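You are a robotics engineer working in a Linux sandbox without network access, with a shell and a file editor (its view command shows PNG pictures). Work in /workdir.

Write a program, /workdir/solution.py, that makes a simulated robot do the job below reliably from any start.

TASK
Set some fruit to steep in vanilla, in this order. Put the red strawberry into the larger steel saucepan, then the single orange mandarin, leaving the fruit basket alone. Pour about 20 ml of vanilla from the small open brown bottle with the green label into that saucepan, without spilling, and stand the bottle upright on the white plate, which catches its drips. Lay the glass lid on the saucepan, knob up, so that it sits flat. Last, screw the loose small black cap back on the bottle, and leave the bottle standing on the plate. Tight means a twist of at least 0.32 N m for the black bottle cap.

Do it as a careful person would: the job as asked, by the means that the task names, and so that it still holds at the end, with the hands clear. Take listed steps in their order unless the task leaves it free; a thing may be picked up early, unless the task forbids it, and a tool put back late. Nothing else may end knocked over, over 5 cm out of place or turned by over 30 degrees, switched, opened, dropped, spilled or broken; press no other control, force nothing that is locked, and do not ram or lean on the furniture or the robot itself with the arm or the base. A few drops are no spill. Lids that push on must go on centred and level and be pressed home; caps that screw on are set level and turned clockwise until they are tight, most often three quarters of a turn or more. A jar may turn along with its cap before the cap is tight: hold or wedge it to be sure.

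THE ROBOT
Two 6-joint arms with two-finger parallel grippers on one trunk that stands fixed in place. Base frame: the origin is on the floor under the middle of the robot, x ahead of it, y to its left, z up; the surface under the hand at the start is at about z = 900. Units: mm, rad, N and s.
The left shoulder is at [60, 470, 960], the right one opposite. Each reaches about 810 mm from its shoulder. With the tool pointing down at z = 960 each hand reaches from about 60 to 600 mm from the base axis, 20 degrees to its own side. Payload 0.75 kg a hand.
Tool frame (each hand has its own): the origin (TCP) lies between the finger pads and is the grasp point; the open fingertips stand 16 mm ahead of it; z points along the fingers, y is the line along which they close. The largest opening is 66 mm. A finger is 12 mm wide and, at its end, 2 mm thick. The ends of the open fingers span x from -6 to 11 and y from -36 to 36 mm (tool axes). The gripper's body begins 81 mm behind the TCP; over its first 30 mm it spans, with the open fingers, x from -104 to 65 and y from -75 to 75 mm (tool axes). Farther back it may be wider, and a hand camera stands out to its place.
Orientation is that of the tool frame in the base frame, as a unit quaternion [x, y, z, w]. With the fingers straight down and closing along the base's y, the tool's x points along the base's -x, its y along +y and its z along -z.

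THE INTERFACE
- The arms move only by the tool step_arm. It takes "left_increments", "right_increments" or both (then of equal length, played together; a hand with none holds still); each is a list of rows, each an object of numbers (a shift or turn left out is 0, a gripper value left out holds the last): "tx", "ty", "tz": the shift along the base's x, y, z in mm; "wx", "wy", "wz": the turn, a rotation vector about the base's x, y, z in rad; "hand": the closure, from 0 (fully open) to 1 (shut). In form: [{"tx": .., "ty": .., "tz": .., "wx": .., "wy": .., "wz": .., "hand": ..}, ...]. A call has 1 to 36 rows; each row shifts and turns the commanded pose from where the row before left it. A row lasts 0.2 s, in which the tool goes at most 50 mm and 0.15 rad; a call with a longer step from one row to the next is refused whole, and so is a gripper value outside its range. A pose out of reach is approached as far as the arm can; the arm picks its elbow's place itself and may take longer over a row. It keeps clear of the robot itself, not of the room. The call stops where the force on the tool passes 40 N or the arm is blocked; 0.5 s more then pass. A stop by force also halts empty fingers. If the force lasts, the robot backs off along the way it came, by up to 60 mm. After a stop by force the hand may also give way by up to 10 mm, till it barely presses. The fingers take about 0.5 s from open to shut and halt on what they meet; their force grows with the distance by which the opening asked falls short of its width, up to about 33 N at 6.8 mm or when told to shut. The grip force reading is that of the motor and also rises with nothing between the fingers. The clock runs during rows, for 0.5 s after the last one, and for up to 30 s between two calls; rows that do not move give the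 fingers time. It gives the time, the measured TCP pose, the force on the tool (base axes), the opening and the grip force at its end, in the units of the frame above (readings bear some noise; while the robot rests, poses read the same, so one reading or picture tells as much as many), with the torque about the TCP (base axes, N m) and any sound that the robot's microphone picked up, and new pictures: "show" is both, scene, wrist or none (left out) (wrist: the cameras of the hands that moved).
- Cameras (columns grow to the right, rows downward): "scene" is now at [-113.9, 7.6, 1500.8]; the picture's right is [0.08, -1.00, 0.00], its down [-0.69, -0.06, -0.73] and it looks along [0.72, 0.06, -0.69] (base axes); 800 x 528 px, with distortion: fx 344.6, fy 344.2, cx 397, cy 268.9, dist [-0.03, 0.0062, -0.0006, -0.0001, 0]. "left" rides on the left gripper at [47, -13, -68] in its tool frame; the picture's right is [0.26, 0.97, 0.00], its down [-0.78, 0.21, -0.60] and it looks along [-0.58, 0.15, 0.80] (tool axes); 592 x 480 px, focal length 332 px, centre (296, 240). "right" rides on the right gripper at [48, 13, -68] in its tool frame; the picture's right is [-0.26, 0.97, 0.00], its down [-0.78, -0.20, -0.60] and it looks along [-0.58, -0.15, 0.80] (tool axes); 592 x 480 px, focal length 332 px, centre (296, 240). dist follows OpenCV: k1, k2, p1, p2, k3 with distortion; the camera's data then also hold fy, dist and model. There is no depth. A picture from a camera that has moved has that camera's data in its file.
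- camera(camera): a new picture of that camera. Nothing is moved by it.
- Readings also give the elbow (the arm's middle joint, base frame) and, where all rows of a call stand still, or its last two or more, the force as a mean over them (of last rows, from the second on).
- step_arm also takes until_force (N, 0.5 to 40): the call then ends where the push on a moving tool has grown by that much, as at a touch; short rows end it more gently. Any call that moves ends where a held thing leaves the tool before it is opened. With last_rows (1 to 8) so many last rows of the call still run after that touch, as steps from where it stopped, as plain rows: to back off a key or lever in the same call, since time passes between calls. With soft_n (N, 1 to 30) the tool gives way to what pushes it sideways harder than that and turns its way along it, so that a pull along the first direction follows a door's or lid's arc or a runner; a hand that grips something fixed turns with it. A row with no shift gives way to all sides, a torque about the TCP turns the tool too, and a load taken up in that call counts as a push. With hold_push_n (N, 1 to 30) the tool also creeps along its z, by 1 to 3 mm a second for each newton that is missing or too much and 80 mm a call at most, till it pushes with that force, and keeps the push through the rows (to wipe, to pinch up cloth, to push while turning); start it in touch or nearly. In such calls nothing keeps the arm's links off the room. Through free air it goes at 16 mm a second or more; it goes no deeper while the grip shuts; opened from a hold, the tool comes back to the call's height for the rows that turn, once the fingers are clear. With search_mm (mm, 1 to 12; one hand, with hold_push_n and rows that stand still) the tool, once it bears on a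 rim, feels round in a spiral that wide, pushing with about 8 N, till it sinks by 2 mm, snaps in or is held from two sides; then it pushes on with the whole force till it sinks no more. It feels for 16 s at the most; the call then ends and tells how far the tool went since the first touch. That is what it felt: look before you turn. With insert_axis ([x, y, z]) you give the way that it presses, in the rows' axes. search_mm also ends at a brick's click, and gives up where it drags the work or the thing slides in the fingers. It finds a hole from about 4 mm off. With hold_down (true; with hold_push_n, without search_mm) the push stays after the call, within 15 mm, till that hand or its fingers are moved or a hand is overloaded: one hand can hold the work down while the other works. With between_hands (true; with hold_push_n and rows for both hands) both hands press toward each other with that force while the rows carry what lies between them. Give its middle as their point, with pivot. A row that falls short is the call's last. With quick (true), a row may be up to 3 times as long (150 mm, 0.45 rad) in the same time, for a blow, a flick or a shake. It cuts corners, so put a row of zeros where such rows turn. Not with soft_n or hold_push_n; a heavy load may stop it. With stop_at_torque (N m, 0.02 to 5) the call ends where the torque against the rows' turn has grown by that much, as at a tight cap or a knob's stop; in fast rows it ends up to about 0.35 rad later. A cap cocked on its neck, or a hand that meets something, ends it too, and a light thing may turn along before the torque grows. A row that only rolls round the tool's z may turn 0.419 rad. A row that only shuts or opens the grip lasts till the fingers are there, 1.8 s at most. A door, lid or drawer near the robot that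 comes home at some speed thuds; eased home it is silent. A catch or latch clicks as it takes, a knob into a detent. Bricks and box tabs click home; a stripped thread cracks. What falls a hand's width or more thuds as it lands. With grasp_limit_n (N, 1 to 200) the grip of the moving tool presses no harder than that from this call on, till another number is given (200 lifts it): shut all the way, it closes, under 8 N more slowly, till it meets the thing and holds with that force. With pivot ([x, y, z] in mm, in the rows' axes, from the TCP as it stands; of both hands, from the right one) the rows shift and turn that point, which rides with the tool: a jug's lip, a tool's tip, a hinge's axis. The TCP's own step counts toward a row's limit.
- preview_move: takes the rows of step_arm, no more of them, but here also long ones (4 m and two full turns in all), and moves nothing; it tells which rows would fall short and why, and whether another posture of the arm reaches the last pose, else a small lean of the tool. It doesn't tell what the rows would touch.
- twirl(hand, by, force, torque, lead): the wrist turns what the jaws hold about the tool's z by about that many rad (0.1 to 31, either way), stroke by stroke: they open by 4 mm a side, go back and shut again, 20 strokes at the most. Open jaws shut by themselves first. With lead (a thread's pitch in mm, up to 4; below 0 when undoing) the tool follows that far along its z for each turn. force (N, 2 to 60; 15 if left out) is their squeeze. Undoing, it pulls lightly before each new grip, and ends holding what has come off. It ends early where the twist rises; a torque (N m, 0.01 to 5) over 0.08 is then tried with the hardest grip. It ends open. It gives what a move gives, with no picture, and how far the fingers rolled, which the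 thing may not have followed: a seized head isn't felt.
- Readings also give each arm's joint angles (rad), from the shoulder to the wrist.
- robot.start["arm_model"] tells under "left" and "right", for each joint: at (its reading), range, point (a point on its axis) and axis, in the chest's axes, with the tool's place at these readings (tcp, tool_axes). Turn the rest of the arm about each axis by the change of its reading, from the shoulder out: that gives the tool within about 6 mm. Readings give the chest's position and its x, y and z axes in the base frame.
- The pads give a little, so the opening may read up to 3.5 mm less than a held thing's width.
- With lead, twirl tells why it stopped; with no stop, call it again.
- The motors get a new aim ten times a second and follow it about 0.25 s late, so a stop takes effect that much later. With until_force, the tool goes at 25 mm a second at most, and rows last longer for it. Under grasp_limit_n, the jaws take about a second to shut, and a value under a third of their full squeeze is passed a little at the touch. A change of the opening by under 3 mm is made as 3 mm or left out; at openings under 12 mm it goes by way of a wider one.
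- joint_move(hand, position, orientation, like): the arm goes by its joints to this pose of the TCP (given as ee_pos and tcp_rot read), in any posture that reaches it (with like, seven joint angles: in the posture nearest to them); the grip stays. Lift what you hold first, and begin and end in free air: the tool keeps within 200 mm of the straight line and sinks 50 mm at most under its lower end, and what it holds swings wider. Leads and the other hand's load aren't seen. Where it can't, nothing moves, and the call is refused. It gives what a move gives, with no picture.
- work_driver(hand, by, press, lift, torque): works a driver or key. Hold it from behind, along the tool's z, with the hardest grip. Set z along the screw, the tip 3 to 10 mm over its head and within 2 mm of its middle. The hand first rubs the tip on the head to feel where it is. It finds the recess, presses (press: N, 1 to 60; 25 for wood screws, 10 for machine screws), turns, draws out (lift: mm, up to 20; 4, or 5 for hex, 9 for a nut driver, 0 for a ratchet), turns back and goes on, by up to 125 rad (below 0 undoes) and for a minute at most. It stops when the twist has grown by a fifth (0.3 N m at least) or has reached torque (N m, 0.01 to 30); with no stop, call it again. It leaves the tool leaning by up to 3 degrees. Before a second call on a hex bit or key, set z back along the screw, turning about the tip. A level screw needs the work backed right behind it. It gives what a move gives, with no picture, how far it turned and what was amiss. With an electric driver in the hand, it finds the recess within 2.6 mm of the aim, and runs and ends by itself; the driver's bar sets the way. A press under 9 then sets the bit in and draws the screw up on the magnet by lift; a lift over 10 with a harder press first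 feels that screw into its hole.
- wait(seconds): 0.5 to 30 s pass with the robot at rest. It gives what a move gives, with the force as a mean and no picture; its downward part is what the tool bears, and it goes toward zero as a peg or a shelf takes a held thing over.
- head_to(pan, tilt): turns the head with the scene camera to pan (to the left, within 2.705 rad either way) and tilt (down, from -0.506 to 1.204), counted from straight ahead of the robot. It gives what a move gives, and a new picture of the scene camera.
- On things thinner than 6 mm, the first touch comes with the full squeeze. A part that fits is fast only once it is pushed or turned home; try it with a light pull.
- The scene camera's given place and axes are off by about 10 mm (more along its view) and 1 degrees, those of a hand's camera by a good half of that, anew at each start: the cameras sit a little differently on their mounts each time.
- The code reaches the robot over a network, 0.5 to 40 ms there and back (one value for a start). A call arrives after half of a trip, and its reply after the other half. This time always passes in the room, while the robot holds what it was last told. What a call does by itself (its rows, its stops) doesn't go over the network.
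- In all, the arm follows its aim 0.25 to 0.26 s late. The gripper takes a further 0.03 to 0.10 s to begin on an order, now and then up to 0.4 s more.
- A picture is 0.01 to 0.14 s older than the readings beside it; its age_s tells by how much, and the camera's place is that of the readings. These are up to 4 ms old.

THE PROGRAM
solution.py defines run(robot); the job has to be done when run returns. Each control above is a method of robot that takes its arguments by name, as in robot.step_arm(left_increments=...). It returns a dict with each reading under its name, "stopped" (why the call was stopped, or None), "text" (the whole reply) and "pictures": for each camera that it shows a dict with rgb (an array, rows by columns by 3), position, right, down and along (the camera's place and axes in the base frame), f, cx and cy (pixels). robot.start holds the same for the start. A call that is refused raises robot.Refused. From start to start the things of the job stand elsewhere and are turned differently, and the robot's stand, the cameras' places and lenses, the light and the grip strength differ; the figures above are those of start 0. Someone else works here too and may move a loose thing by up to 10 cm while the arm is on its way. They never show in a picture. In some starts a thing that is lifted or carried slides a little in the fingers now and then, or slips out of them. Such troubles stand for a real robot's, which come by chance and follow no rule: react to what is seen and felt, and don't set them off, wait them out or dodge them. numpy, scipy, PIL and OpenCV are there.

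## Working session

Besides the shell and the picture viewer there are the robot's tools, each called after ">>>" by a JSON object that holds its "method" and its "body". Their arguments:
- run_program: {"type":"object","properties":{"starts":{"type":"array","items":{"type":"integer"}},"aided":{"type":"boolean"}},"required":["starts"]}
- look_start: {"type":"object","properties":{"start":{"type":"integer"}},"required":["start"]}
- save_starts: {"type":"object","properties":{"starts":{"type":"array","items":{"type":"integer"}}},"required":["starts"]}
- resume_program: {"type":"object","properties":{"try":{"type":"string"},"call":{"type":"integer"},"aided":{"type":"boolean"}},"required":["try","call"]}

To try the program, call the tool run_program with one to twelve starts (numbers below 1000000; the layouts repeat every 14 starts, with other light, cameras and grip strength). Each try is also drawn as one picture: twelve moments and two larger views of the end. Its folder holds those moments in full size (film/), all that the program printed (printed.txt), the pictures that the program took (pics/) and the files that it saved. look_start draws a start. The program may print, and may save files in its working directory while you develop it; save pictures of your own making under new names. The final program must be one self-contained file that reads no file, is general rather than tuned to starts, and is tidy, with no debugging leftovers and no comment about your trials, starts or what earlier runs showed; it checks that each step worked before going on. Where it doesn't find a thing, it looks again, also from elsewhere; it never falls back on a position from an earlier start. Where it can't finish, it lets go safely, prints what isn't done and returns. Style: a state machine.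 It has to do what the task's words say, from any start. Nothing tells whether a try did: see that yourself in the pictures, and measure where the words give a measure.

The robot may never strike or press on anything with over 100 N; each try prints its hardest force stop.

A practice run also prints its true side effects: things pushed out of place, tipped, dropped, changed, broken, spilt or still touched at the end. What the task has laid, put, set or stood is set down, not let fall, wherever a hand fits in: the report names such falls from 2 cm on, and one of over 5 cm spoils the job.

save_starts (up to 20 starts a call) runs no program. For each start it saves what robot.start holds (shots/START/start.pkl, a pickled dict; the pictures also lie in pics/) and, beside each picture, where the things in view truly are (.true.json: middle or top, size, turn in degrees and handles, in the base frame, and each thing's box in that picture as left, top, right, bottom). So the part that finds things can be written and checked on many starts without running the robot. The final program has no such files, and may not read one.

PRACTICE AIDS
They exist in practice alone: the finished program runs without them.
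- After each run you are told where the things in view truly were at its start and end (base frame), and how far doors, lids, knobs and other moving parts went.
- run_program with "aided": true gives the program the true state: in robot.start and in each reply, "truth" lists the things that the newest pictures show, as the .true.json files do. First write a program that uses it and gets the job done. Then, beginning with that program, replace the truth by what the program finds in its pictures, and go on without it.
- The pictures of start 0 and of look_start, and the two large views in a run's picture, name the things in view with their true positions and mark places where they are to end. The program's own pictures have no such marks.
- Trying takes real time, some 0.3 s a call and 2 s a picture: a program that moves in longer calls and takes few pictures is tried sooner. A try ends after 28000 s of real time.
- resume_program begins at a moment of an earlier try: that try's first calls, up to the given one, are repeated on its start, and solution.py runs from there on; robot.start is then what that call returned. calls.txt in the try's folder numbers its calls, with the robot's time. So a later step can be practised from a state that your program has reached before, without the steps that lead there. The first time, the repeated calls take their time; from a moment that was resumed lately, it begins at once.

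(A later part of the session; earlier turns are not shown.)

```bash
cd /workdir/dev; cat parts/65_states*
```

```text
# ----------------------------------------------------------------------------------------------
# The job as a state machine
# ----------------------------------------------------------------------------------------------

LOW_FALL = 20.0
MOST_PULLS = 5
ATTEMPTS, MOST_STEPS, MOST_WAITS = 5, 90, 70
POUR_RISE = 15.0        # how much higher the hand is while the bottle's foot swings over the rim
STROKE, MOST_STROKES = 1.2, 14
LEAST_TURN = 2.0        # a cap that binds sooner is cocked
BINDING_TWIST, COCKED_TWIST = 0.2, 0.3
# N m as read: the asked 0.32 and the wrist's own friction; and that with a margin, for fingers that hold it
LEAST_TWIST, FIRM_TWIST = 0.44, 0.52
# The mouth's frame is turned so that the capping hand's bulk lies over the holding hand's wrist.
MOUTH = Pose(BOTTLE_HEIGHT * UP, rot_z(np.pi))
ROLL = np.array([0, 0, 0, 0, 0, 1.0])
STEPS = {"poured": "pour the vanilla", "stood": "stand the bottle on the plate",
         "covered": "lay the lid on the saucepan", "tight": "screw the cap on", "left": "leave the bottle on the plate"}


class Job(Worker):
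    """Each state does one step, checks it and names the next state."""

    def __init__(self, robot):
        super().__init__(robot)
        self.fruit = ["strawberry", "mandarin"]     # what has yet to go into the pan
        self.pan_home = None                        # where the pan stood at first
        self.pulls, self.pan_touched = 0, False
        self.planned_fall = 0.0
        self.onset = None                           # the bottle's tilt at which the vanilla began to run
        self.poured = 0.0                           # ml
        self.done = set()                           # of "calibrated", "seated", "calm" and the STEPS
        self.capper = None                          # the arm that has taken the cap
        self.cap_seat = None                        # the cap's pose, while the fingers are round it on the neck
        self.turned, self.twist = 0.0, 0.0          # how far it has been turned there, and how hard of late
        self.misses = 0                             # how often in a row the fingers have missed it there
        self.side = 1                               # to which side the pouring hand is turned
        self.failures = {}

    def next_state(self):
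        """The state that carries on from what is done and what the hands hold."""
        loads = self.loads()
        if not self.room.places:
            return "survey" if "calibrated" in self.done else "calibrate"
        if self.pan_touched or not loads and self.drawing():
            return "draw_pan"
        if self.fruit:
            return "lower_fruit" if self.fruit[0] in loads else "take_fruit"
        if "stood" not in self.done:
            return "take_bottle" if "bottle" not in loads else "stand_bottle" if "poured" in self.done else "pour"
        if "covered" not in self.done:
            return "lay_lid" if "lid" in loads else "take_lid"
        if "tight" in self.done:
            if "bottle" in loads:
                return "leave_bottle"
            return "inspect" if "left" not in self.done else "done" if "calm" in self.done else "await_calm"
        if "cap" not in loads and "seated" not in self.done:
            return "take_cap"
        if "bottle" not in loads:
            return "hold_bottle"
        return "seat_cap" if "cap" in loads else "return_to_cap" if self.cap_seat is None else "tighten_cap"

    def calibrate(self):
        turn = (0.35, 0.55, 0.2, 0.7, 0.45)[self.failures.get("calibrate", 0)]
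        for hand, arm in self.arms.items():
            arm.swing(polar_pose(hand, turn * INWARD[hand], 380, 1220, 1.25))
            pictures = []
            for opening in (MAX_OPENING, 46, 26):
                arm.grip(opening)
                pictures.append(arm.picture())
                pictures[-1].clear[:] = True
            arm.grip(MAX_OPENING)
            arm.mount = calibrate_mount(hand, pictures)
        self.done.add("calibrated")

    def survey(self):
        pictures = self.sweep(HANDS, Arm.picture, 1130 + 15 * self.failures.get("survey", 0))
        self.rig.map = CounterMap(pictures)
        pictures = [picture for picture in pictures if picture.located]
        self.rig.map.rescale(pictures, true_scale(pictures))
        note("survey", pictures)
        missing = [name for name in KINDS if self.sight(name, pictures) is None]
        if missing:
            self.room.places.clear()
            raise Trouble("not found: " + ", ".join(missing))
        self.pan_home = self.room.places["pan"]
        self.align_head()

    # ---- the fruit

    def drawing(self):
        """How to draw the pan nearer, if that is worth doing for what is still to go into it or onto it."""
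        if self.pulls >= MOST_PULLS or "covered" in self.done or self.room.in_pan(self.room.places["lid"]):
            return None
        astray = self.pulls and flat_distance(self.room.places["pan"], self.pan_home) > PAN_LEEWAY + 4
        return plan_drawing(self.room, self.pan_home, -np.inf if astray else 10 if self.fruit else 55)

    def draw_pan(self):
        """Draws the pan a little nearer by its rim; the state's next turn sees where it has got to."""
        self.seek("pan")
        self.pan_touched = False
        self.glance()
        drawing = self.drawing()
        if drawing is None:
            return
        hand, goal = drawing
        self.pulls += 1
        stance = plan_rim_pinch(self.room, hand, goal)
        if stance is None:
            raise Trouble("the pan's rim is out of reach")
        self.pan_touched = True
        stance = self.pinch("pan", stance)
        self.arms[hand].line(stance.at(goal).down, 25)
        note("drew", self.arms[hand], stance.at(goal))
        self.let_go(self.arms[hand])

    def take_fruit(self):
        name, room = self.fruit[0], self.room
        if room.in_pan(self.seek(name)):
            return self.next_fruit()
        self.glance()
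        if self.drawing():
            return
        falls = {}
        for hand in HANDS:
            descent = plan_descent(room, hand, name, GRIPS[name].hold(0).place(GRIPS[name].height * UP))
            if descent:
                falls[hand] = max(descent.fall, LOW_FALL)
        if not falls:
            raise Trouble("the pan is out of reach")
        hands = [hand for hand in falls if falls[hand] < min(falls.values()) + 4]
        grasps = list(filter(None, (plan_grasp(room, hand, name) for hand in hands)))
        if not grasps:
            return self.hand_over(name, hands[0])
        self.planned_fall = min(falls.values())
        self.take(name, min(grasps, key=lambda grasp: grasp.cost))

    def review_pan(self, arm, state):
        """Glances at the pan before the arm takes its load there; after a failure, looks more closely."""
        if self.failures.get(state):
            self.step_aside(arm)
            self.seek("pan", OTHER[arm.hand])
            self.alone(arm.hand)
        self.glance()
        return self.room.places["pan"]

    def lower_fruit(self):
        name, room = self.fruit[0], self.room
        arm = self.holder(name)
        self.review_pan(arm, "lower_fruit")
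        centre = arm.held.place(GRIPS[name].height * UP)
        for _ in range(2):
            descent = plan_descent(room, arm.hand, name, centre)
            if descent is None or descent.fall > self.planned_fall + 15:
                self.set_down(arm)
                raise Trouble("the pan has moved out of this hand's reach")
            self.travel(arm, descent.poses[0])
            self.feel_hold(arm)
            pan = room.places["pan"]
            if flat_distance(self.align(arm, "pan"), pan) < 1.5:
                break
        arm.settle(descent.poses[0], within=2)
        arm.move(arm.through(descent.poses[1:], 50))
        arm.settle(descent.poses[-1], within=3, tries=2)
        note("descended", arm, descent)
        arm.load = None
        arm.grip(min(arm.opening + 12, MAX_OPENING))
        arm.move(arm.through(descent.poses[-2::-1], 70))
        room.places[name] = at_height(descent.poses[-1].place(centre), pan[2] + PAN_FLOOR)
        if not room.in_pan(self.seek(name, arm.hand)):
            raise Trouble(f"the {name} is not in the pan")
        self.next_fruit()

    def next_fruit(self):
        self.stowed.add(self.fruit.pop(0))
        self.failures.clear()

    # ---- the vanilla

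    def take_bottle(self):
        room, options = self.room, []
        self.seek("bottle")
        self.glance()
        held = GRIPS["bottle"].hold(GRIPS["bottle"].tilts[0])
        for hand in HANDS:
            for side in (-1, 1):
                pouring = plan_pouring(room, hand, held, side)
                if pouring is not None:
                    like = forearm_roll(hand, pouring.upright)
                    grasp = plan_grasp(room, hand, "bottle", like)
                    options.append((pouring.cost + (grasp.cost if grasp else 10), hand, side, like, grasp))
        note("pour options", [(round(o[0], 1), o[1], o[2], round(o[3], 1)) for o in options])
        if not options:
            raise Trouble("the pan is out of reach")
        _, hand, self.side, like, grasp = min(options, key=lambda option: option[0])
        if grasp is None:
            return self.hand_over("bottle", hand, like)
        self.take("bottle", grasp)

    def pour(self):
        arm, room = self.holder("bottle"), self.room
        watcher = self.arms[OTHER[arm.hand]]
        self.check_hold(arm)
        if arm.held.local(GRIPS["bottle"].pinch)[2] > GRIPS["bottle"].height + 6:
            self.set_down(arm)
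            raise Trouble("the bottle has slid down in the fingers")
        pan, held = self.review_pan(arm, "pour"), arm.held
        pouring = plan_pouring(room, arm.hand, held, self.side)
        if pouring is None:
            self.set_down(arm)
            raise Trouble("the pan has moved out of this hand's reach")
        self.alone(arm.hand)
        self.travel(arm, pouring.pose(0, POUR_RISE))
        swept = np.vstack([arm.bulk()] + [pose.place(arm.skin()) for pose in pouring.poses()])
        floor = np.vstack([pouring.splash, pan + PAN_FLOOR * UP + 60 * radials(FULL_CIRCLE[::6])])
        self.travel(watcher, plan_watch(watcher.hand, pan, floor, swept, pouring.poses()[-2].place(arm.skin())))
        self.confirm_pan(watcher, pan)
        self.check_hold(arm)
        if np.linalg.norm(arm.held.p - held.p) > 5:
            raise Trouble("the bottle has slid in the fingers")
        arm.line(pouring.pose(1.0, POUR_RISE), 70)
        arm.line(pouring.pose(1.0), 40)
        arm.settle(pouring.pose(1.0), within=4)
        self.dose(arm, watcher, pouring.way)
        self.tip(arm, pouring.way, 55, 60)
        self.rig.call("wait", seconds=1.5)
        arm.line(pouring.pose(1.0, POUR_RISE), 40)
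        self.tip(arm, pouring.way, 0, 30)
        note("keep", "after", watcher.picture())

    def confirm_pan(self, watcher, planned):
        pan = self.sight("pan", [self.view(watcher)])
        if pan is None or flat_distance(pan, planned) > 12:
            raise Trouble("the pan has moved")
        return pan

    def tip(self, arm, way, degrees, speed):
        """Rolls the wrist alone till the bottle is tilted so far, at so many degrees a second."""
        rolls = way * np.linspace(-2.2, 1.8, 101)
        tilts = np.degrees([bottle_tilt(rolled(arm.pose, roll), arm.held) for roll in rolls])
        rising = slice(tilts.argmin(), tilts.argmin() + 55)
        roll = np.interp(degrees, tilts[rising], rolls[rising])
        shares = eased(int(np.degrees(abs(roll)) / (0.2 * speed)) + 1)
        arm.move(arm.joints + np.outer(shares * roll, ROLL))

    def dose(self, arm, watcher, way):
        """Tips the bottle on in small steps till drops show in the pan, and then by the wanted amount."""
        def tilt():
            return np.degrees(bottle_tilt(arm.pose, arm.held))

        def specks():
            self.feel_hold(arm)
            bottle = (arm.pose @ arm.held).place(load_skin("bottle"))
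            picture = watcher.picture()
            area = lookout.specks(picture, np.split(bottle, 2) + arm.parts()[:4])
            note("pouring", picture, tilt(), area, np.split(bottle, 2) + arm.parts()[:4])
            return area

        self.tip(arm, way, DRY_TILT - 5, 18)
        dry = [self.view(watcher)]
        for _ in range(2):
            arm.roll(way * np.radians(DRY_TILT - tilt()) * len(dry) / 2, 3)
            dry.append(watcher.picture())
        lookout, seen = Lookout(dry, self.room.places["pan"]), []
        note("dry", dry, self.room.places["pan"])
        while self.onset is None:
            if tilt() > LAST_TILT or len(seen) > 2 * (LAST_TILT - DRY_TILT) / TILT_STEP:
                raise Trouble("no vanilla comes from the bottle")
            arm.roll(way * np.radians(TILT_STEP))
            seen.append((tilt(), specks()))
            if seen[-1][1] > SURE_SPECKS:
                self.onset = next(angle for angle, area in seen[-3:] if area > FIRST_SPECKS)
        last = self.onset + (WANTED_ML - FIRST_ML) / ML_PER_DEGREE
        for _ in range(8):
            if tilt() > last - 0.15:
                break
            arm.roll(way * np.radians(max(0.8 * (last - tilt()), 0.2)), int(3 * (last - tilt())) + 1)
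        areas = []
        for _ in range(2):
            self.rig.call("wait", seconds=2)
            areas.append(specks())
        if seen and max(areas) < WET_SPECKS:
            self.onset = None
            raise Trouble("too little vanilla shows in the pan")
        self.poured = FIRST_ML + ML_PER_DEGREE * (tilt() - self.onset)
        self.done.add("poured")

    def stand_bottle(self):
        arm = self.holder("bottle")
        self.seek("plate", OTHER[arm.hand])
        self.sight("cap", [self.view(self.arms[OTHER[arm.hand]])])
        self.alone(arm.hand)
        self.glance()
        stance = plan_standing(self.room, arm.hand, arm.held, arm.joints[3])
        if stance is None:
            raise Trouble("there is no room for the bottle on the plate")
        self.put(arm, stance)
        if not self.room.on_plate(self.room.places["bottle"]):
            raise Trouble("the bottle does not stand on the plate")
        self.done.add("stood")

    # ---- the lid

    def take_lid(self):
        room, options = self.room, []
        self.seek("lid")
        self.glance()
        seat = room.places["pan"] + LID_SEAT * UP
        for hand in HANDS:
            for tilt in GRIPS["lid"].tilts:
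                held = GRIPS["lid"].hold(tilt)
                laying = plan_stance(with_thing(room, "pan", None), hand, "lid", seat, held)
                grasp = laying and plan_stance(room, hand, "lid", room.places["lid"], held,
                                               forearm_roll(hand, laying.down))
                if grasp:
                    options.append((grasp.cost + laying.cost + 1.5 * tilt, grasp))
        if not options:
            raise Trouble("the lid is out of reach")
< truncated lines 321-333 >
...nd_points = hand_skin(arm.hand, MAX_OPENING)
        swept = np.vstack([pose.place(hand_points) for pose in (stance.down, stance.up, stance.back)]
                          + [forearm_skin(arm.hand, arm.solve(stance.up))])
        ring = stance.place + LID_RIM * radials(FULL_CIRCLE) + LID_RIM_HEIGHT * UP
        self.travel(watcher, plan_watch(watcher.hand, room.places["pan"], ring, swept, stance.down.place(hand_points)))
        stance = stance.at(self.confirm_pan(watcher, room.places["pan"]) + LID_SEAT * UP)
        self.travel(arm, stance.up)
        for _ in range(3):
            self.hover_lid(arm, watcher, stance)
            arm.line(stance.down.shifted(-2 * UP), 20)
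            note("lowered", arm, stance)
            if self.lid_sits(self.watch_lid(watcher, arm.pose @ arm.held, arm.wobble(stance.place))):
                break
        self.let_go(arm)
        lid = self.watch_lid(watcher, Pose(stance.place), np.diag([4, 4, 2, 0.03, 0.03, 0]))
        room.places["lid"] = lid.p
        if not self.lid_sits(lid):
            raise Trouble("the lid does not sit flat")
        self.stowed |= {"lid", "pan"}
        self.done.add("covered")

    def watch_lid(self, watcher, guess, basis):
        picture = self.view(watcher)
        lid, support, visible = fit_outline([picture], lid_outline, guess, basis)
        note("lid", picture, lid, self.room.places["pan"], support, visible)
        if not picture.located or support < 0.45 or visible < 0.2:
            raise Trouble("the lid is not to be seen over the pan")
        return lid

    def hover_lid(self, arm, watcher, stance):
        """Brings the lid just over the rim, and centres it by what the other hand sees."""
        near = leaned_out(arm.hand, stance.down.shifted(11 * UP))
        for _ in range(5):
            self.feel_hold(arm)
            lid = self.watch_lid(watcher, arm.pose @ arm.held, arm.wobble(stance.place))
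            arm.believe(lid @ arm.held.inverse())
            if flat_distance(lid.p, stance.place) < 1.0 and 7 < lid.p[2] - stance.place[2] < 15:
                return
            arm.line(near, 30)
            arm.settle(near, within=0.7, along=UP, point=arm.held.p)

    def lid_sits(self, lid):
        pan = self.room.places["pan"]
        return flat_distance(lid.p, pan) < 3 and lid.p[2] < pan[2] + LID_SEAT + 2

    # ---- the cap

    def take_cap(self):
        room, options = self.room, []
        self.seek("cap")
        self.glance()
        for hand in HANDS:
            grasp = plan_grasp(room, hand, "cap")
            if grasp is not None:
                options.append((grasp.cost + 10 * capping_place(room, hand)[1], grasp))
        if not options:
            self.done.discard("stood")
            raise Trouble("the bottle leaves no room to take the cap")
        self.capper = self.arms[self.take("cap", min(options, key=lambda option: option[0])[1]).hand]

    def hold_bottle(self):
        room, holder = self.room, self.arms[OTHER[self.capper.hand]]
        aside = np.array([420, room.places["plate"][1] - 260 * INWARD[self.capper.hand], COUNTER + 75])
        waiting = Pose(aside, tool_axes(bearing(self.capper.hand, aside), 0))
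        self.travel(self.capper, leaned_out(self.capper.hand, waiting))
        self.seek("plate", holder.hand)
        self.seek("bottle", holder.hand)
        bottle, _ = capping_place(room, self.capper.hand)
        stance = plan_stance(with_thing(room, "cap", None), holder.hand, "bottle", room.places["bottle"],
                             STEADYING, onward=[bottle.p, room.places["plate"] + PLATE_FLOOR * UP])
        if stance is None:
            raise Trouble("the bottle is out of reach")
        self.take("bottle", stance, lift=False)

    def facing(self, holder):
        """The turn of the held bottle about the upright."""
        axes = (holder.pose @ holder.held).R
        return Pose(R=rot_z(np.arctan2(axes[1, 0], axes[0, 0])))

    def shift_bottle(self, arm, bottle):
        """Moves the held bottle to another place and lean on the plate, barely lifting it."""
        goal = bottle @ self.facing(arm) @ arm.held.inverse()
        lift = 5 if self.room.on_plate(self.room.places["bottle"]) else 35
        if np.linalg.norm(goal.p - arm.pose.p) > 4:
            arm.move(arm.through([arm.pose.shifted(lift * UP), goal.shifted(lift * UP)], 40))
            arm.settle(goal.shifted(3 * UP), within=2, along=UP)
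        arm.line(goal.shifted(-4 * UP), 15)
        note("shifted", (arm.pose @ arm.held).p, bottle.p)
        self.room.places["bottle"] = at_height((arm.pose @ arm.held).p, bottle.p[2])

    def find_mouth(self, outline):
        """Brings the bottle within the capping hand's reach, which then looks twice at its mouth."""
        capper, holder, pictures = self.capper, self.holder("bottle"), []
        mouth = self.facing(holder) @ MOUTH
        tools = mouth @ Pose(10 * UP) @ capper.held.inverse(), mouth @ TWISTING.inverse()
        self.shift_bottle(holder, capping_place(self.room, capper.hand, tools)[0])
        guess = holder.pose @ holder.held @ MOUTH
        for side in (-18, 18):
            self.travel(capper, leaned_out(capper.hand, guess @ Pose([14, side, 30]) @ capper.held.inverse()), 80)
            pictures.append(capper.look())
            if capper.load:
                self.feel_hold(capper)
                pictures[-1] = pictures[-1].hiding((capper.pose @ capper.held).place(1.05 * load_skin("cap")))
        pictures = [picture for picture in pictures if picture.located]
        mouth, support, visible = fit_outline(pictures, outline, guess, np.diag([4, 4, 1, 0, 0, 0])[:, :3], 0.3)
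        note("mouth", pictures, guess, mouth, support, visible)
        if visible < 0.5 or capper.load and support < 0.35:
            raise Trouble("the bottle's mouth is not to be seen")
        return mouth

    def seat_cap(self):
        capper, mouth = self.capper, self.find_mouth(mouth_outline)
        self.check_hold(capper)
        axis = mouth.R[:, 2]

        def tool(height):
            return mouth @ Pose(height * UP) @ capper.held.inverse()
        capper.line(tool(10), 40)
        capper.settle(tool(5), within=1.0, along=axis, point=capper.held.p)
        capper.look()
        capper.settle(tool(4), within=0.6, along=axis, point=capper.held.p)
        for _ in range(4):
            capper.line(tool(-CAP_SEAT - 4), 15)
            self.feel_hold(capper)
            capper.look()
            depth = -mouth.local((capper.pose @ capper.held).p)[2]
            note("seating", mouth.local((capper.pose @ capper.held).p))
            if depth > CAP_SEAT - 1.5:
                break
        else:
            raise Trouble("the cap does not go onto the neck")
        capper.load = None
        capper.grip(GRIPS["cap"].width + 10)
        self.cap_seat = mouth @ Pose(-min(depth, CAP_SEAT + 2) * UP)
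        self.turned, self.twist = 0.0, 0.0
        self.done.add("seated")

    def return_to_cap(self):
        """Brings the fingers back round the cap, after they have lost it on the neck."""
        capper = self.capper
        capper.held = TWISTING
        capper.grip(MAX_OPENING)
        seat = self.find_mouth(capped_outline) @ Pose(-(CAP_SEAT + 2) * UP)
        for height in (15, 0):
            tool = seat @ Pose(height * UP) @ TWISTING.inverse()
            capper.line(leaned_out(capper.hand, tool), 40)
        capper.settle(tool, within=1.2, point=TWISTING.p)
        self.cap_seat = seat

    def feel_cap(self):
        """A cap that the fingers miss again and again is no longer on the neck."""
        if abs(self.capper.opening - GRIPS["cap"].width) < 2.5:
            self.misses = 0
            return
        self.cap_seat, self.misses = None, self.misses + 1
        if self.misses > 2:
            self.done.discard("seated")
        raise Trouble("the fingers have lost the cap")

    def retake_cap(self, way, held):
        """Takes the cap anew, with the wrist wound back for a stroke."""
        capper, start = self.capper, rolled(self.cap_seat @ held.inverse(), -way * STROKE / 2)
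        capper.grip(GRIPS["cap"].width + 10, rows=1)
        capper.line(start, 300)
        capper.settle(start, within=1.2, point=held.p, tries=2)
        capper.grip(0, rows=1)
        self.feel_cap()

    def stroke(self, way):
        """Turns the cap, pressing lightly. Tells whether it may have bound."""
        capper, first = self.capper, self.capper.joints
        pressed = capper.solve(capper.pose.shifted(-1.5 * (way > 0) * self.cap_seat.R[:, 2]))
        stopped = capper.play(pressed + np.outer(np.linspace(0, way * STROKE, 16), ROLL),
                              stop_at_torque=BINDING_TWIST if way > 0 else 1.0)
        note("stroke", capper, 0, stopped)
        self.turned += capper.joints[5] - first[5]
        self.feel_cap()
        return bool(stopped) or capper.twist > BINDING_TWIST

    def wrench(self, wanted):
        """Turns the cap on by small steps while it binds, till it has taken the wanted twist."""
        bound, self.twist = self.twist > BINDING_TWIST, 0.0
        for step in range(20):
            self.capper.play([self.capper.joints + 0.02 * ROLL], still=3)
            note("stroke", self.capper, 0, None)
            self.twist = max(self.twist, self.capper.twist)
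            self.feel_cap()
            if self.twist > wanted or step > 3 and not bound and self.twist < BINDING_TWIST:
                break

    def tighten_cap(self):
        for _ in range(MOST_STROKES):
            self.feel_hold(self.holder("bottle"))
            self.retake_cap(1, TWISTING)
            before = self.twist
            if before <= BINDING_TWIST and not self.stroke(1):
                continue
            early = self.turned < LEAST_TURN
            self.wrench(COCKED_TWIST if early else FIRM_TWIST)
            if early and self.twist > COCKED_TWIST:
                break
            if self.twist > FIRM_TWIST or min(before, self.twist) > LEAST_TWIST:
                return self.done.add("tight")
        held = GRIPS["cap"].hold(0)
        for _ in range(min(int(self.turned / STROKE) + 1, 5)):
            self.retake_cap(-1, held)
            self.stroke(-1)
        self.capper.load, self.capper.held, self.cap_seat = "cap", held, None
        self.done.discard("seated")
        raise Trouble("the cap does not run on its thread")

    def leave_bottle(self):
        holder = self.holder("bottle")
        self.rise(self.arms[OTHER[holder.hand]])
        self.alone(holder.hand)
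        self.shift_bottle(holder, Pose(self.room.places["plate"] + PLATE_FLOOR * UP))
        self.let_go(holder)

    def inspect(self):
        if not self.room.on_plate(self.seek("bottle")):
            self.done.discard("stood")
            raise Trouble("the bottle does not stand on the plate")
        self.done.add("left")

    def await_calm(self):
        """Watches through the lid till the fruit, which the vanilla may have set adrift, lies still."""
        pan = self.room.places["pan"]
        arm = self.alone(min(HANDS, key=lambda hand: flat_distance(pan, SHOULDER[hand])))
        self.travel(arm, overhead(arm.hand, pan))
        self.rig.call("wait", seconds=2)
        picture, changes = self.view(arm), []
        while len(changes) < MOST_WAITS and (len(changes) < 2 or max(changes[-2:]) > CALM_AREA):
            lookout = Lookout([picture], pan)
            self.rig.call("wait", seconds=3)
            picture = arm.picture()
            changes.append(lookout.change(picture))
            note("calm", changes[-1])
        self.done.add("calm")

    # ---- when a step has not worked

    def recover(self):
        """Brings the hands into free air, without what has slipped from them."""
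        for arm in self.arms.values():
            if arm.load and not self.still_holds(arm):
                below = (arm.pose @ arm.held).p
                self.room.places[arm.load] = at_height(below, self.room.floor(arm.load, below))
                arm.load = None
        capping = "stood" in self.done and ("cap" in self.loads() or self.cap_seat is not None)
        for arm in sorted(self.arms.values(), key=lambda arm: -arm.pose.p[2]):
            if arm.load == "bottle" and "stood" not in self.done:
                self.tip(arm, 1, 0, 45)
            elif arm.load == "bottle":
                if not capping:
                    self.leave_bottle()
                continue
            self.rise(arm)

    def set_down(self, arm):
        """Stands the load where it came from, or else on a free spot."""
        name, room = arm.load, self.room
        spots = [spot for spot in (room.places[name], *room.free_spots(name))
                 if room.is_free(name, spot) and (name == "cap" or name in FRUIT or not room.on_plate(spot))]
        stance = next(filter(None, (plan_stance(room, arm.hand, name, spot, arm.held, arm.joints[3])
                                    for spot in spots)), None)
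        if stance is None:
            raise Trouble(f"there is no place to set the {name} down")
        self.alone(arm.hand)
        self.lower(arm, stance)
        self.let_go(arm)

    def clear_hands(self):
        """Sets down what is held, the bottle first, and takes the hands out of the way."""
        arms = sorted(self.arms.values(), key=lambda arm: -arm.pose.p[2])
        moves = [lambda arm=arm: self.travel(arm, self.rest_pose(arm.hand)) for arm in arms if arm.load != "bottle"]
        for arm in sorted(arms, key=lambda arm: arm.load != "bottle"):
            if arm.load:
                standing = arm.load == "bottle" and "stood" in self.done
                moves += [self.leave_bottle if standing else lambda arm=arm: self.set_down(arm),
                          lambda arm=arm: self.travel(arm, self.rest_pose(arm.hand))]
        for move in moves:
            try:
                move()
            except Trouble as trouble:
                print(f"While clearing the hands: {trouble}.")

    def left_undone(self):
        return ([f"put the {name} into the saucepan" for name in self.fruit]
                + [text for step, text in STEPS.items() if step not in self.done])

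    def work(self):
        state = self.next_state()
        for _ in range(MOST_STEPS):
            note("state", state)
            try:
                getattr(self, state)()
                state = self.next_state()
            except (Trouble, np.linalg.LinAlgError, cv2.error) as trouble:
                print(f"{state}: {trouble}")
                note("trouble", state, trouble)
                self.failures[state] = self.failures.get(state, 0) + 1
                if self.failures[state] > ATTEMPTS:
                    break
                state = "recover"
            if state == "done":
                break
        self.clear_hands()
        undone = self.left_undone()
        print("Not done: " + "; ".join(undone) + "." if undone else f"Done, with about {self.poured:.0f} ml poured.")


def run(robot):
    Job(robot).work()
```

```bash
cd /workdir/dev; sed -n 318,336p parts/65_states.py; cat parts/60_job.py
```

```text
                    options.append((grasp.cost + laying.cost + 1.5 * tilt, grasp))
        if not options:
            raise Trouble("the lid is out of reach")
        self.take("lid", min(options, key=lambda option: option[0])[1])

    def lay_lid(self):
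        arm, room = self.holder("lid"), self.room
        watcher = self.arms[OTHER[arm.hand]]
        seat = self.review_pan(arm, "lay_lid") + LID_SEAT * UP
        stance = plan_stance(with_thing(room, "pan", None), arm.hand, "lid", seat, arm.held, arm.joints[3])
        if stance is None:
            self.set_down(arm)
            raise Trouble("the pan has moved out of this hand's reach")
        if (bearing(arm.hand, arm.pose.p) - bearing(arm.hand, seat)) * INWARD[arm.hand] > -0.12:
            self.step_aside(arm)
        hand_points = hand_skin(arm.hand, MAX_OPENING)
        swept = np.vstack([pose.place(hand_points) for pose in (stance.down, stance.up, stance.back)]
                          + [forearm_skin(arm.hand, arm.solve(stance.up))])
        ring = stance.place + LID_RIM * radials(FULL_CIRCLE) + LID_RIM_HEIGHT * UP
# ----------------------------------------------------------------------------------------------
# Skills: looking, travelling, taking and putting
# ----------------------------------------------------------------------------------------------

SAFE_HEIGHT = COUNTER + 100.0      # hands and loads travel above this, over the kitchen's clutter


class Worker:
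    def __init__(self, robot):
        self.rig, self.room = Rig(robot), Room()
        self.arms = self.rig.arms
        self.head_error = np.zeros(6)
        self.stowed = set()     # what lies in the pan or on another thing

    def loads(self):
        return [arm.load for arm in self.arms.values() if arm.load]

    # ---- looking

    def sight(self, name, pictures, within=140):
        """Looks for a thing near its last place, and notes where it is."""
        known = self.room.places.get(name)
        if name == "cap" and "bottle" in self.room.places and "bottle" not in self.loads():
            pictures = [picture.hiding(self.room.places["bottle"] + load_skin("bottle")) for picture in pictures]
        ways = [lambda: self.by_outline(name, pictures, known, within)]
        if name in FRUIT and known is not None:
            ways.insert(0 if self.room.in_pan(known) else 1, lambda: self.by_colour_in_pan(name, pictures))
        place = next((place for place in (way() for way in ways) if place is not None), None)
        note("sight", name, pictures, place)
        for picture in pictures:
            picture.tones.clear()
        if place is not None:
            self.room.update(name, place)
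        return place

    def by_outline(self, name, pictures, known, within):
        floors = [COUNTER if known is None else self.room.floor(name, known)]
        for floor in (COUNTER + PLATE_FLOOR, COUNTER) if name == "cap" else floors:
            place = find(name, pictures, floor, known, within)
            if place is not None and abs(self.room.floor(name, place) - floor) > 1:
                place = find(name, pictures, self.room.floor(name, place), place, 25)
            if place is not None:
                return place
        return None

    def by_colour_in_pan(self, name, pictures):
        """In the pan a fruit may be half hidden; outside it, the steel may mirror it."""
        for picture in pictures:
            for guess in KINDS[name].guesses([picture], COUNTER + PAN_FLOOR):
                if over_pan_wall(self.room.places["pan"], picture.pose.p, guess + GRIPS[name].height * UP):
                    return guess
        return None

    def view(self, arm):
        """A picture of the hand's camera, less what its load and the other arm hide."""
        picture = arm.look().hiding(*self.arms[OTHER[arm.hand]].parts()[:4])
        return picture.hiding((arm.pose @ arm.held).place(load_skin(arm.load))) if arm.load in SMALL else picture

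    def head_picture(self):
        picture = Picture(self.rig.call("camera", camera="scene")["pictures"]["scene"])
        picture.pose = picture.pose.nudged(self.head_error)
        loads = [(arm.pose @ arm.held).place(load_skin(arm.load)) for arm in self.arms.values() if arm.load]
        return picture.hiding(*loads, *(part for arm in self.arms.values() for part in arm.parts()))

    def align_head(self):
        """Finds the scene camera's error from the things whose places are known."""
        picture, points, pixels = self.head_picture(), np.zeros((0, 3)), np.zeros((0, 2))
        for name, place in self.room.places.items():
            seen = find(name, [picture], place[2], place, 60)
            if seen is not None:
                points = np.vstack([points, place + KINDS[name].middle * UP])
                pixels = np.vstack([pixels, picture.project(seen + KINDS[name].middle * UP)])

        def misfit(step):
            gaps = picture.project(points, picture.pose.nudged(step)) - pixels
            return np.r_[gaps.ravel() / 0.5, step / [12, 12, 12, 0.02, 0.02, 0.02]]
        step = least_squares(misfit, np.zeros(6), loss="soft_l1", x_scale="jac").x
        self.head_error = self.head_error + step
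        note("head", len(points), step * [1, 1, 1, 57, 57, 57], misfit(step)[:-6] / 2)
        note("keep", "head", picture)

    def glance(self):
        """Notes where somebody has moved things to, as far as the scene camera shows it."""
        picture, room = self.head_picture(), self.room
        for name, place in room.places.items():
            if name == "cap" or name in self.stowed or name in self.loads():
                continue
            _, support, visible = KINDS[name].fit([picture], Pose(place), sliding(2.5))
            if visible > 0.7 and support < 0.42:
                seen = find(name, [picture], place[2], place, least=support + 0.15)
                if seen is not None and flat_distance(seen, place) > 12:
                    room.update(name, at_height(seen, room.floor(name, seen)))
                note("glance", name, place, seen, support)
        note("keep", "glance", picture)

    def sweep(self, hands, look, z=1130):
        """Pictures of the whole counter: a near row, and a far one with the hand rolled over."""
        pictures = []
        for hand in hands:
            arm, side = self.alone(hand), INWARD[hand]
            for pose in ([polar_pose(hand, side * yaw, 330, z, -0.1) for yaw in (0.25, 0.6, 0.95)]
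                         + [polar_pose(hand, side * yaw, 600, z, 0.8, side * 2.95) for yaw in (0.9, 0.6, 0.3)]):
                self.travel(arm, leaned_out(hand, pose))
                pictures.append(look(arm))
        return pictures

    def seek(self, name, hand=None):
        """Finds a thing anew: from near its last place, from beside that, then all over the counter."""
        known = self.room.places[name]
        free = [hand for hand in HANDS if not self.arms[hand].load]
        hand = hand or min(free, key=lambda hand: flat_distance(known, SHOULDER[hand]))
        arm = self.alone(hand)
        views = [overhead(hand, known), overhead(hand, known, 100, 0.1)]
        if name == "pan" or not self.room.in_pan(known):
            views = [vantage(hand, known), views[0], vantage(hand, known, 0.25), views[1]]
        for pose in views:
            self.travel(arm, pose)
            if self.sight(name, [self.view(arm)]) is not None:
                return self.room.places[name]
        if self.sight(name, self.sweep(free, self.view), within=2000) is None:
            raise Trouble(f"the {name} is nowhere to be seen")
        return self.room.places[name]

    def align(self, arm, name):
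        """Corrects the hand's pose and a near thing's place against each other."""
        picture, place = self.view(arm), self.room.places[name]
        basis = sliding(4)
        if name in FRUIT:
            # Seen from the side, an uneven shape tells little about its distance.
            toward = unit(place - picture.pose.p) * [1, 1, 0]
            basis[:3] -= 0.95 * np.outer(toward, toward @ basis[:3])
        else:
            basis = np.c_[basis, 0.3 * arm.wobble(place)] if picture.located else np.c_[basis / 2, arm.wobble(place)]
        pose, support, visible = kind_on(name, place[2]).fit([picture], Pose(place), basis)
        note("align", arm, name, picture, place, pose, support, visible)
        if support < 0.5 or visible < 0.12:
            raise Trouble(f"the {name} is not where it was")
        if picture.located:
            place = at_height(pose.p, place[2])
            self.room.update(name, place)
        arm.believe(Pose(place) @ pose.inverse() @ arm.pose)
        return place

    def holder(self, name):
        for arm in self.arms.values():
            if arm.load == name:
                return arm
        raise Trouble(f"no hand holds the {name}")

    def still_holds(self, arm):
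        return GRIPS[arm.load].fits(arm.opening)

    def feel_hold(self, arm):
        if not self.still_holds(arm):
            raise Trouble(f"the {arm.load} has left the fingers")

    def check_hold(self, arm):
        """Makes sure that the thing is still in the fingers, and sees how it sits there."""
        self.feel_hold(arm)
        picture, kind, grip = arm.look(), KINDS[arm.load], GRIPS[arm.load]
        if arm.load in FRUIT:
            return
        picture.pose = arm.mount
        down = -UP @ arm.pose.R * [1, 0, 1]
        play = about(np.diag([1.5, 0.6, 1.5, 0.01, grip.swivel, 0.01]), arm.held.place(grip.height * UP), arm.held.p)
        needed = 0.75 if arm.load == "cap" else 0.55
        for guess in [arm.held.shifted(slide * down) for slide in np.arange(0, min(grip.height - 3, 40), 9)]:
            held, support, visible = fit_outline([picture], kind.outline, guess, np.c_[np.r_[3 * down, 0, 0, 0], play],
                                                 kind.slack)
            note("hold", arm, picture, held, support, visible)
            if support > needed and visible > 0.2:
                arm.held = held
            needed = max(needed, support + 0.1, 0.65)
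            if support > 0.7:
                break

    # ---- moving

    def rest_pose(self, hand):
        return polar_pose(hand, 0.15 * INWARD[hand], 300, 1160, 0)

    def alone(self, hand):
        """The arm, once the other one has gone out of its way (if that holds nothing)."""
        other = self.arms[OTHER[hand]]
        if not other.load and np.linalg.norm(other.pose.p - self.rest_pose(other.hand).p) > 40:
            self.travel(other, self.rest_pose(other.hand))
        return self.arms[hand]

    def step_aside(self, arm):
        """Swings a loaded arm to its own side, so that the other one can look."""
        self.alone(arm.hand)
        self.rise(arm)
        self.travel(arm, arm.pose.turned((0.25 * INWARD[arm.hand] - arm.joints[0]) * UP, SHOULDER[arm.hand]))

    def travel(self, arm, goal, speed=None):
        """Swings the arm to the pose; where something is in the way, it first goes straight up."""
        speed = speed or (130 if arm.load else 220)
        rise = self.free_arc(arm, goal) if self.room.places else 0.0
        if rise is None:
            self.rise(arm)
            rise = self.free_arc(arm, goal)
        if rise is None:
            raise Trouble(f"the {arm.hand} arm finds no free way")
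        arm.move(arm.arc_to(goal, speed, rise))

    def free_arc(self, arm, goal):
        """The least rise of the shoulder with which the swing to the pose clears everything, or None."""
        other = cKDTree(self.arms[OTHER[arm.hand]].bulk())

        def margins(q):
            points = arm.bulk(q)
            apart = other.query(points, distance_upper_bound=40)[0].min()
            return np.array([points[:, 2].min(), min(self.room.clearance(points, [arm.load]), apart)])

        def is_free(q):
            pose = forward(arm.hand, q).shifted(arm.rest)
            needed = [margin + flat_distance(pose.p, end) * np.array([0.8, 0.15]) - [15, 3] for end, margin in ends]
            level = arm.load not in ("bottle", "lid") or bottle_tilt(pose, arm.held) < 0.7
            return level and np.all(margins(q) >= np.min(needed + [[SAFE_HEIGHT, 25]], 0))

        ends = [(arm.pose.p, margins(arm.joints)), (goal.p, margins(arm.solve(goal)))]
        return next((rise for rise in (0, 0.07, 0.14, 0.24, 0.36, 0.5)
                     if all(map(is_free, arm.arc_to(goal, 110, rise)))), None)

    def rise(self, arm):
        """Straight up out of whatever the hand is near; an empty one opens a little first."""
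        if not arm.load:
            arm.grip(min(arm.opening + 24, MAX_OPENING))
        height = np.clip(SAFE_HEIGHT + 90 - arm.pose.p[2], 0, 110)
        if height > 5:
            arm.move(arm.through([leaned_out(arm.hand, arm.pose.shifted(share * height * UP), 0.6)
                                  for share in (0.25, 0.5, 0.75, 1)], 60))

    # ---- handling

    def pinch(self, name, stance):
        """Shuts the fingers on a thing that has just been seen, following it if it stands a little elsewhere."""
        arm, grip = self.alone(stance.hand), GRIPS[name]
        if arm.opening < MAX_OPENING - 1.5:
            arm.grip(MAX_OPENING)
        self.travel(arm, stance.back)
        stance = stance.at(self.align(arm, name))
        axis = stance.down.R[:, 2]
        before = leaned_out(arm.hand, stance.down.shifted(-28 * axis))
        arm.line(before, 60)
        arm.settle(before, within=2, along=axis)
        arm.line(leaned_out(arm.hand, stance.down.shifted(-4 * axis)), 45)
        stance = stance.at(self.align(arm, name))
        arm.settle(stance.down, within=grip.precision)
        width = arm.grip(0, grip.force, 7 if grip.force < 8 else 3)
        note("took", arm, name, stance)
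        if not grip.fits(width):
            raise Trouble(f"the fingers missed the {name}")
        return stance

    def take(self, name, stance, lift=True):
        arm, grip, stance = self.arms[stance.hand], GRIPS[name], self.pinch(name, stance)
        seen = arm.pose.inverse() @ Pose(stance.place, rot_z(stance.yaw))
        arm.load, arm.held = name, Pose(seen.p - [0, seen.place(grip.height * UP)[1], 0], seen.R)
        if lift:
            arm.move(arm.through([leaned_out(arm.hand, stance.down.shifted(share * LIFT * UP), 0.6)
                                  for share in (1, 1.75, 2.5)], 40))
        self.check_hold(arm)
        return stance

    def lower(self, arm, stance):
        """Sets the load down at the stance's place and keeps hold of it."""
        self.travel(arm, stance.up)
        self.check_hold(arm)
        stance = stance.at(stance.place, arm.held)
        near = leaned_out(arm.hand, stance.down.shifted(8 * UP))
        arm.line(near, 40)
        arm.settle(near, within=1.8, along=UP)
        arm.line(stance.down.shifted(-2 * UP), 20)
        self.room.places[arm.load] = at_height((arm.pose @ arm.held).p, stance.place[2])
        note("lowered", arm, stance)

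    def let_go(self, arm):
        """Opens the fingers and draws them back."""
        arm.load = None
        arm.grip(MAX_OPENING)
        arm.line(leaned_out(arm.hand, arm.pose.shifted(-STANDOFF * arm.pose.R[:, 2]), 0.5), 70)

    def put(self, arm, stance):
        name = arm.load
        self.lower(arm, stance)
        self.let_go(arm)
        self.align(arm, name)

    def hand_over(self, name, taker, like=0.0):
        """Has the other arm stand a thing where the taker reaches it."""
        giver, room = OTHER[taker], self.room
        grasp = plan_grasp(room, giver, name)
        options = []
        for spot in room.free_spots(name) if grasp else ():
            there = with_thing(room, name, spot)
            if flat_distance(spot, SHOULDER[taker]) > flat_distance(grasp.place, SHOULDER[taker]) - 20:
                continue
            if name == "bottle" and room.on_plate(spot):
                continue
            stance = plan_stance(room, giver, name, spot, grasp.held, forearm_roll(giver, grasp.down))
            if stance is None and name != "bottle":
                stance = plan_grasp(there, giver, name)
                if stance is not None:
                    again = plan_stance(room, giver, name, grasp.place, stance.held)
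                    grasp, stance = (again, stance) if again else (grasp, None)
            onward = stance and plan_grasp(there, taker, name, like)
            if onward:
                options.append((stance.cost + onward.cost + 0.1 * len(options), grasp, stance))
            if len(options) > 5:
                break
        if not options:
            raise Trouble(f"the {name} is out of reach")
        _, grasp, stance = min(options, key=lambda option: option[0])
        self.take(name, grasp)
        self.put(self.arms[giver], stance)
```

```bash
cd /workdir/dev; cat parts/50_arms.py; cat pics.py
```

```text
# ----------------------------------------------------------------------------------------------
# The arms
# ----------------------------------------------------------------------------------------------

SAG = np.array([0.0, 0.011, 0.012, 0.0, 0.0, 0.0])
OFFSET_SPREAD = np.array([0.01, 0.008, 0.008, 0.04, 0.02, 0.03])
PLAY = np.array([0.003, 0.004, 0.004, 0.02, 0.01, 0.015])
ROW_KEYS = ("tx", "ty", "tz", "wx", "wy", "wz")
MAX_ROWS = 36
JOINT_PACE = np.array([1500, 1500, 1200, 900, 900, 700])


def jacobian(hand, q):
    pose = forward(hand, q)
    return np.transpose([pose.step_to(forward(hand, q + 1e-5 * d)) / 1e-5 for d in np.eye(6)])


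def dead_band(hand, q):
    """How far each joint's command must lead before the joint overcomes its friction."""
    reach = flat_distance(arm_chain(hand, q)[1], SHOULDER[hand])
    return np.array([0.002, 0.0075 + 0.000026 * reach, 0.0055, 0.002, 0.0025, 0.002])


def eased(count):
    """Shares of a move after each row, gentle at both ends."""
    t = np.arange(1, count + 1) / count
    return t - 0.7 * np.sin(2 * np.pi * t) / (2 * np.pi)


class Rig:
    """The robot, its latest readings and the map that its cameras go by."""

    def __init__(self, robot):
        self.robot, self.readings, self.map = robot, dict(robot.start), None
        self.arms = {hand: Arm(self, hand) for hand in HANDS}

    def call(self, control, **arguments):
        try:
            reply = getattr(self.robot, control)(**arguments)
        except self.robot.Refused as refusal:
            raise Trouble(f"{control} was refused: {refusal}") from refusal
        self.readings.update(reply)
        return reply


class Arm:
    """One arm. Its poses are true ones: the readings corrected by what its camera has seen."""

    def __init__(self, rig, hand):
        self.rig, self.hand = rig, hand
        self.mount = NOMINAL_MOUNT[hand]
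        self.offset = np.zeros(6)    # true joint angles less their readings
        self.rest = np.zeros(3)      # the position error that those offsets leave
        self.load = None             # the name of the thing held
        self.held = Pose()           # its pose in the tool frame
        self.wound = np.zeros(6)     # where each joint stands in its friction's dead band

    @property
    def joints(self):
        return read_joints(self.rig.readings, self.hand) + self.offset

    @property
    def pose(self):
        return forward(self.hand, self.joints).shifted(self.rest)

    @property
    def opening(self):
        return self.rig.readings[self.hand + "_gripper_width"]

    @property
    def twist(self):
        """The torque with which the hand turns something clockwise about the tool's z."""
        return -np.dot(self.rig.readings[self.hand + "_moment"], self.pose.R[:, 2])

    def skin(self):
        """Points on the hand and on what it holds, in the tool frame."""
        points = hand_skin(self.hand, self.opening)
        return np.vstack([points, self.held.place(load_skin(self.load))]) if self.load else points

    def bulk(self, q=None):
        """Points on the forearm, the hand and its load at these joint angles, in the base frame."""
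        q = self.joints if q is None else q
        return np.vstack([forward(self.hand, q).shifted(self.rest).place(self.skin()), forearm_skin(self.hand, q)])

    def solve(self, pose):
        q = inverse(self.hand, pose.shifted(-self.rest), slack=1.0)
        if q is None:
            raise Trouble(f"the {self.hand} arm cannot reach {np.round(pose.p)}")
        return q

    def picture(self):
        reply = self.rig.call("camera", camera=self.hand)
        picture = Picture(reply["pictures"][self.hand], self.hand, self.opening)
        picture.pose = self.pose @ self.mount
        picture.mask_fingers(self.mount)
        return picture

    def look(self):
        """A picture whose pose, and the arm's with it, is corrected on the counter's speckles."""
        picture = self.picture()
        self.rig.map.locate(picture)
        if picture.located:
            self.believe(picture.pose @ self.mount.inverse())
        return picture

    def believe(self, pose):
        weight = 1 / np.array([0.7, 0.7, 0.7, 0.001, 0.001, 0.001])
        for _ in range(2):
            J = jacobian(self.hand, self.joints) * weight[:, None]
            error = forward(self.hand, self.joints).step_to(pose) * weight
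            self.offset = self.offset + np.linalg.solve(J.T @ J + np.diag(OFFSET_SPREAD**-2), J.T @ error)
        self.rest = pose.p - forward(self.hand, self.joints).p

    def wobble(self, point):
        """The basis of the errors that the arm's play leaves in the pose of a point on it."""
        turns = about(jacobian(self.hand, self.joints) * PLAY, self.pose.p, point)
        return np.c_[turns, np.eye(6)[:, :3]]

    def parts(self):
        """Clouds of points whose hulls cover the fingers, the hand, the forearm and the upper arm."""
        elbow, wrist, _ = arm_chain(self.hand, self.joints)
        points, count = self.pose.place(hand_skin(self.hand, self.opening)), len(FINGER_SKIN)
        ball = 45 * np.vstack([np.eye(3), -np.eye(3)])
        return [points[:count], points[count:2 * count], points[2 * count:],
                np.vstack([wrist + ball, elbow + ball]), np.vstack([SHOULDER[self.hand] + ball, elbow + ball])]

    def rows_along(self, path, by_turns):
        """Rows that lead the joints through the path, ahead by their friction.

        By turns, the one of shoulder and elbow that stands still is eased first.
        """
        previous, way = self.joints, np.zeros(6)
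        aims = [previous + self.wound - SAG]
        for q in path:
            idle = (q == previous) & np.array([0, 1, 1, 0, 0, 0], bool)
            if by_turns and idle.any():
                self.wound, way = np.where(idle, 0, self.wound), np.where(idle, 0, way)
                aims.append(previous + self.wound - SAG)
            turning = (np.abs(q - previous) > 0.0004) & (np.sign(q - previous) != way)
            way = np.where(turning, np.sign(q - previous), way)
            jump = 0.85 * turning * (way * dead_band(self.hand, q) - self.wound)
            self.wound = self.wound + jump
            if len(aims) == 1 and abs(jump[1]) > 0.008:
                aims.append(previous + self.wound - SAG)
            aims.append(q + self.wound - SAG)
            previous = q
        poses = [forward(self.hand, aim - self.offset) for aim in aims]
        rows = []
        for step in (a.step_to(b) for a, b in zip(poses, poses[1:])):
            parts = int(max(np.linalg.norm(step[:3]) / 49, np.linalg.norm(step[3:]) / 0.147)) + 1
            rows += [dict(zip(ROW_KEYS, map(float, step / parts)))] * parts
        return rows, way

    def send(self, rows, **options):
        for begin in range(0, len(rows), MAX_ROWS):
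            reply = self.rig.call("step_arm", **{self.hand + "_increments": rows[begin:begin + MAX_ROWS]},
                                  **options)
            if reply["stopped"]:
                self.wound = np.minimum(SAG, dead_band(self.hand, self.joints))
                return reply["stopped"]
        return None

    def play(self, path, still=1, by_turns=False, **options):
        """Moves through the path of joint angles; returns why the move was stopped, or None."""
        first = self.joints
        rows, way = self.rows_along(path, by_turns)
        rows += [{}] * still
        stopped = self.send(rows, **options)
        if stopped:
            return stopped
        band = dead_band(self.hand, self.joints)
        farthest_back = (np.vstack([first, path]) * way).min(0)
        freed = self.joints * way - farthest_back > 0.002
        self.wound = np.where(freed, way * band, np.clip(self.wound + path[-1] - self.joints, -band, band))
        return None

    def stairs(self, path):
        """The path with shoulder and elbow taking turns, whichever raises the hand first."""
        steps = [self.joints]
        for index, q in enumerate(path):
            change = (q - steps[-1])[1:3]
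            if change.prod() < 0 and min(q[2], steps[-1][2]) < 1.15:
                if np.abs(change * [2, 1]).max() < 0.05 and index < len(path) - 1:
                    continue
                steps.append(np.where(np.arange(6) == 1 + change.argmax(), steps[-1], q))
            steps.append(q)
        return np.array(steps[1:])

    def move(self, path):
        """Plays a path. An outstretched arm is often stopped by its own friction: it then goes on,
        with shoulder and elbow taking turns, for as long as that gets it further."""
        path, in_vain, least_gap = np.array(path), 0, np.inf
        stopped = self.play(path)
        while stopped:
            gaps = np.abs(path - self.joints).sum(1)
            ahead = np.abs(np.diff(path[gaps.argmin():], axis=0)).sum() + gaps.min()
            in_vain = in_vain + 1 if ahead > least_gap - 0.01 else 0
            if "force" not in stopped or span(self.hand, self.pose) < 530 or in_vain > 2:
                raise Trouble(f"the {self.hand} arm was stopped: {stopped}")
            if gaps[-1] < 0.03:
                return
            path, least_gap = path[min(gaps.argmin() + 1, len(path) - 1):], min(ahead, least_gap)
            stopped = self.play(self.stairs(path), by_turns=True)

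    def rows_for(self, goal, speed):
        step = self.pose.step_to(goal)
        return int(max(np.linalg.norm(step[:3]) / (0.2 * speed), np.linalg.norm(step[3:]) * 700 / speed)) + 1

    def arc_to(self, goal, speed, rise=0.0):
        """The joints' shortest way to the pose, with the shoulder raised by rise in its middle."""
        start, end = self.joints, self.solve(goal)
        count = max(self.rows_for(goal, speed), int((np.abs(end - start) * JOINT_PACE).max() / speed))
        shares = eased(count + int(rise * 2000 / speed))[:, None]
        bump = np.sqrt(np.abs(np.sin(np.pi * shares))) * rise * np.array([0, -1, 0, 0, 0, 0])
        return np.clip(start + shares * (end - start) + bump, JOINT_LOW - 0.15, JOINT_HIGH + 0.03)

    def swing(self, goal, speed=200):
        self.move(self.arc_to(goal, speed))

    def line_to(self, goal, speed):
        start = self.pose
        step = start.step_to(goal)
        return [self.solve(start.nudged(share * step)) for share in eased(self.rows_for(goal, speed))]

    def through(self, poses, speed):
        """The joint angles along straight lines through the poses, at an even pace."""
        corners = np.array([self.joints] + [self.solve(pose) for pose in poses])
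        places = np.array([self.pose.p] + [pose.p for pose in poses])
        lengths = np.r_[0, np.cumsum(np.linalg.norm(np.diff(places, axis=0), axis=1) + 1e-3)]
        at = lengths[-1] * eased(int(lengths[-1] / (0.2 * speed)) + 1)
        return np.transpose([np.interp(at, lengths, angles) for angles in corners.T])

    def line(self, goal, speed=100):
        self.move(self.line_to(goal, speed))

    def settle(self, goal, within=1.0, along=np.zeros(3), point=np.zeros(3), tries=5):
        """Creeps up to a near pose, leaving the smallest corrections to the wrist.

        What counts is the place of a point of the tool frame, and that hardly in the direction along.
        """
        weight = np.diag(1 / np.array([1, 1, 1, 0.012, 0.012, 0.012]))
        weight[:3, :3] -= 0.85 * np.outer(along, along)
        weight = weight @ about(np.eye(6), goal.p, goal.place(point))
        for _ in range(tries):
            error = weight @ self.pose.step_to(goal)
            if np.linalg.norm(error[:3]) < within and np.linalg.norm(error[3:]) < 1.5 * within:
                break
            J = weight @ jacobian(self.hand, self.joints)
            reluctance = np.array([100, 150, 60, 15, 15, 15.0])
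            step = np.linalg.solve(J.T @ J + np.diag(reluctance**2), J.T @ error)
            step[np.abs(step) < 0.0008] = 0
            self.move([self.joints + step])
        note("settled", self, goal, _)

    def roll(self, angle, rows=1):
        """Turns the wrist on from its last command, which small steps follow most evenly."""
        step = angle / rows * forward(self.hand, self.joints - self.offset).R[:, 2]
        self.send([dict(zip(ROW_KEYS[3:], map(float, step)))] * rows + [{}])

    def grip(self, opening, force=200, rows=3):
        """Opens or shuts the fingers; returns the opening at which they come to rest."""
        closure = float(np.clip(1 - opening / MAX_OPENING, 0, 1))
        for _ in range(2):
            if not self.send([{"hand": closure}] + [{}] * rows, grasp_limit_n=force):
                break
        return self.opening


from lib import *
import json
def rawpics(run,cam=None):
    out=[]
    for f in sorted(glob.glob('/workdir/runs/%s/pics/*.png'%run)):
        n,c=os.path.basename(f)[:-4].split('_')
        if cam in(None,c): out.append((int(n),c,f))
    return out
def load(f):
    j=json.load(open(f[:-4]+'.json'));j['rgb']=cv2.imread(f)[...,::-1];c=f[:-4].split('_')[-1];p=Picture(j,c if c!='scene' else None)
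    return p
def label(im,t):
    im=np.ascontiguousarray(im);cv2.putText(im,str(t),(4,18),0,0.6,(255,255,0),2);return im
if __name__=='__main__':
    import sys
    cols,scale=int(sys.argv[1]),float(sys.argv[2]);ims=[]
    for a in sys.argv[3:]:
        run,ns=a.split(':');P={n:f for n,c,f in rawpics(run)}
        for n in ns.split(','):
            for k in ([int(n)] if '-' not in n else [k for k in P if int(n.split('-')[0])<=k<=int(n.split('-')[1])]):
                ims.append(label((255*(cv2.resize(cv2.imread(P[k])[...,::-1],(592,480))/255.)**0.75).astype(np.uint8),k))
    save(tile(ims,cols,scale))
```

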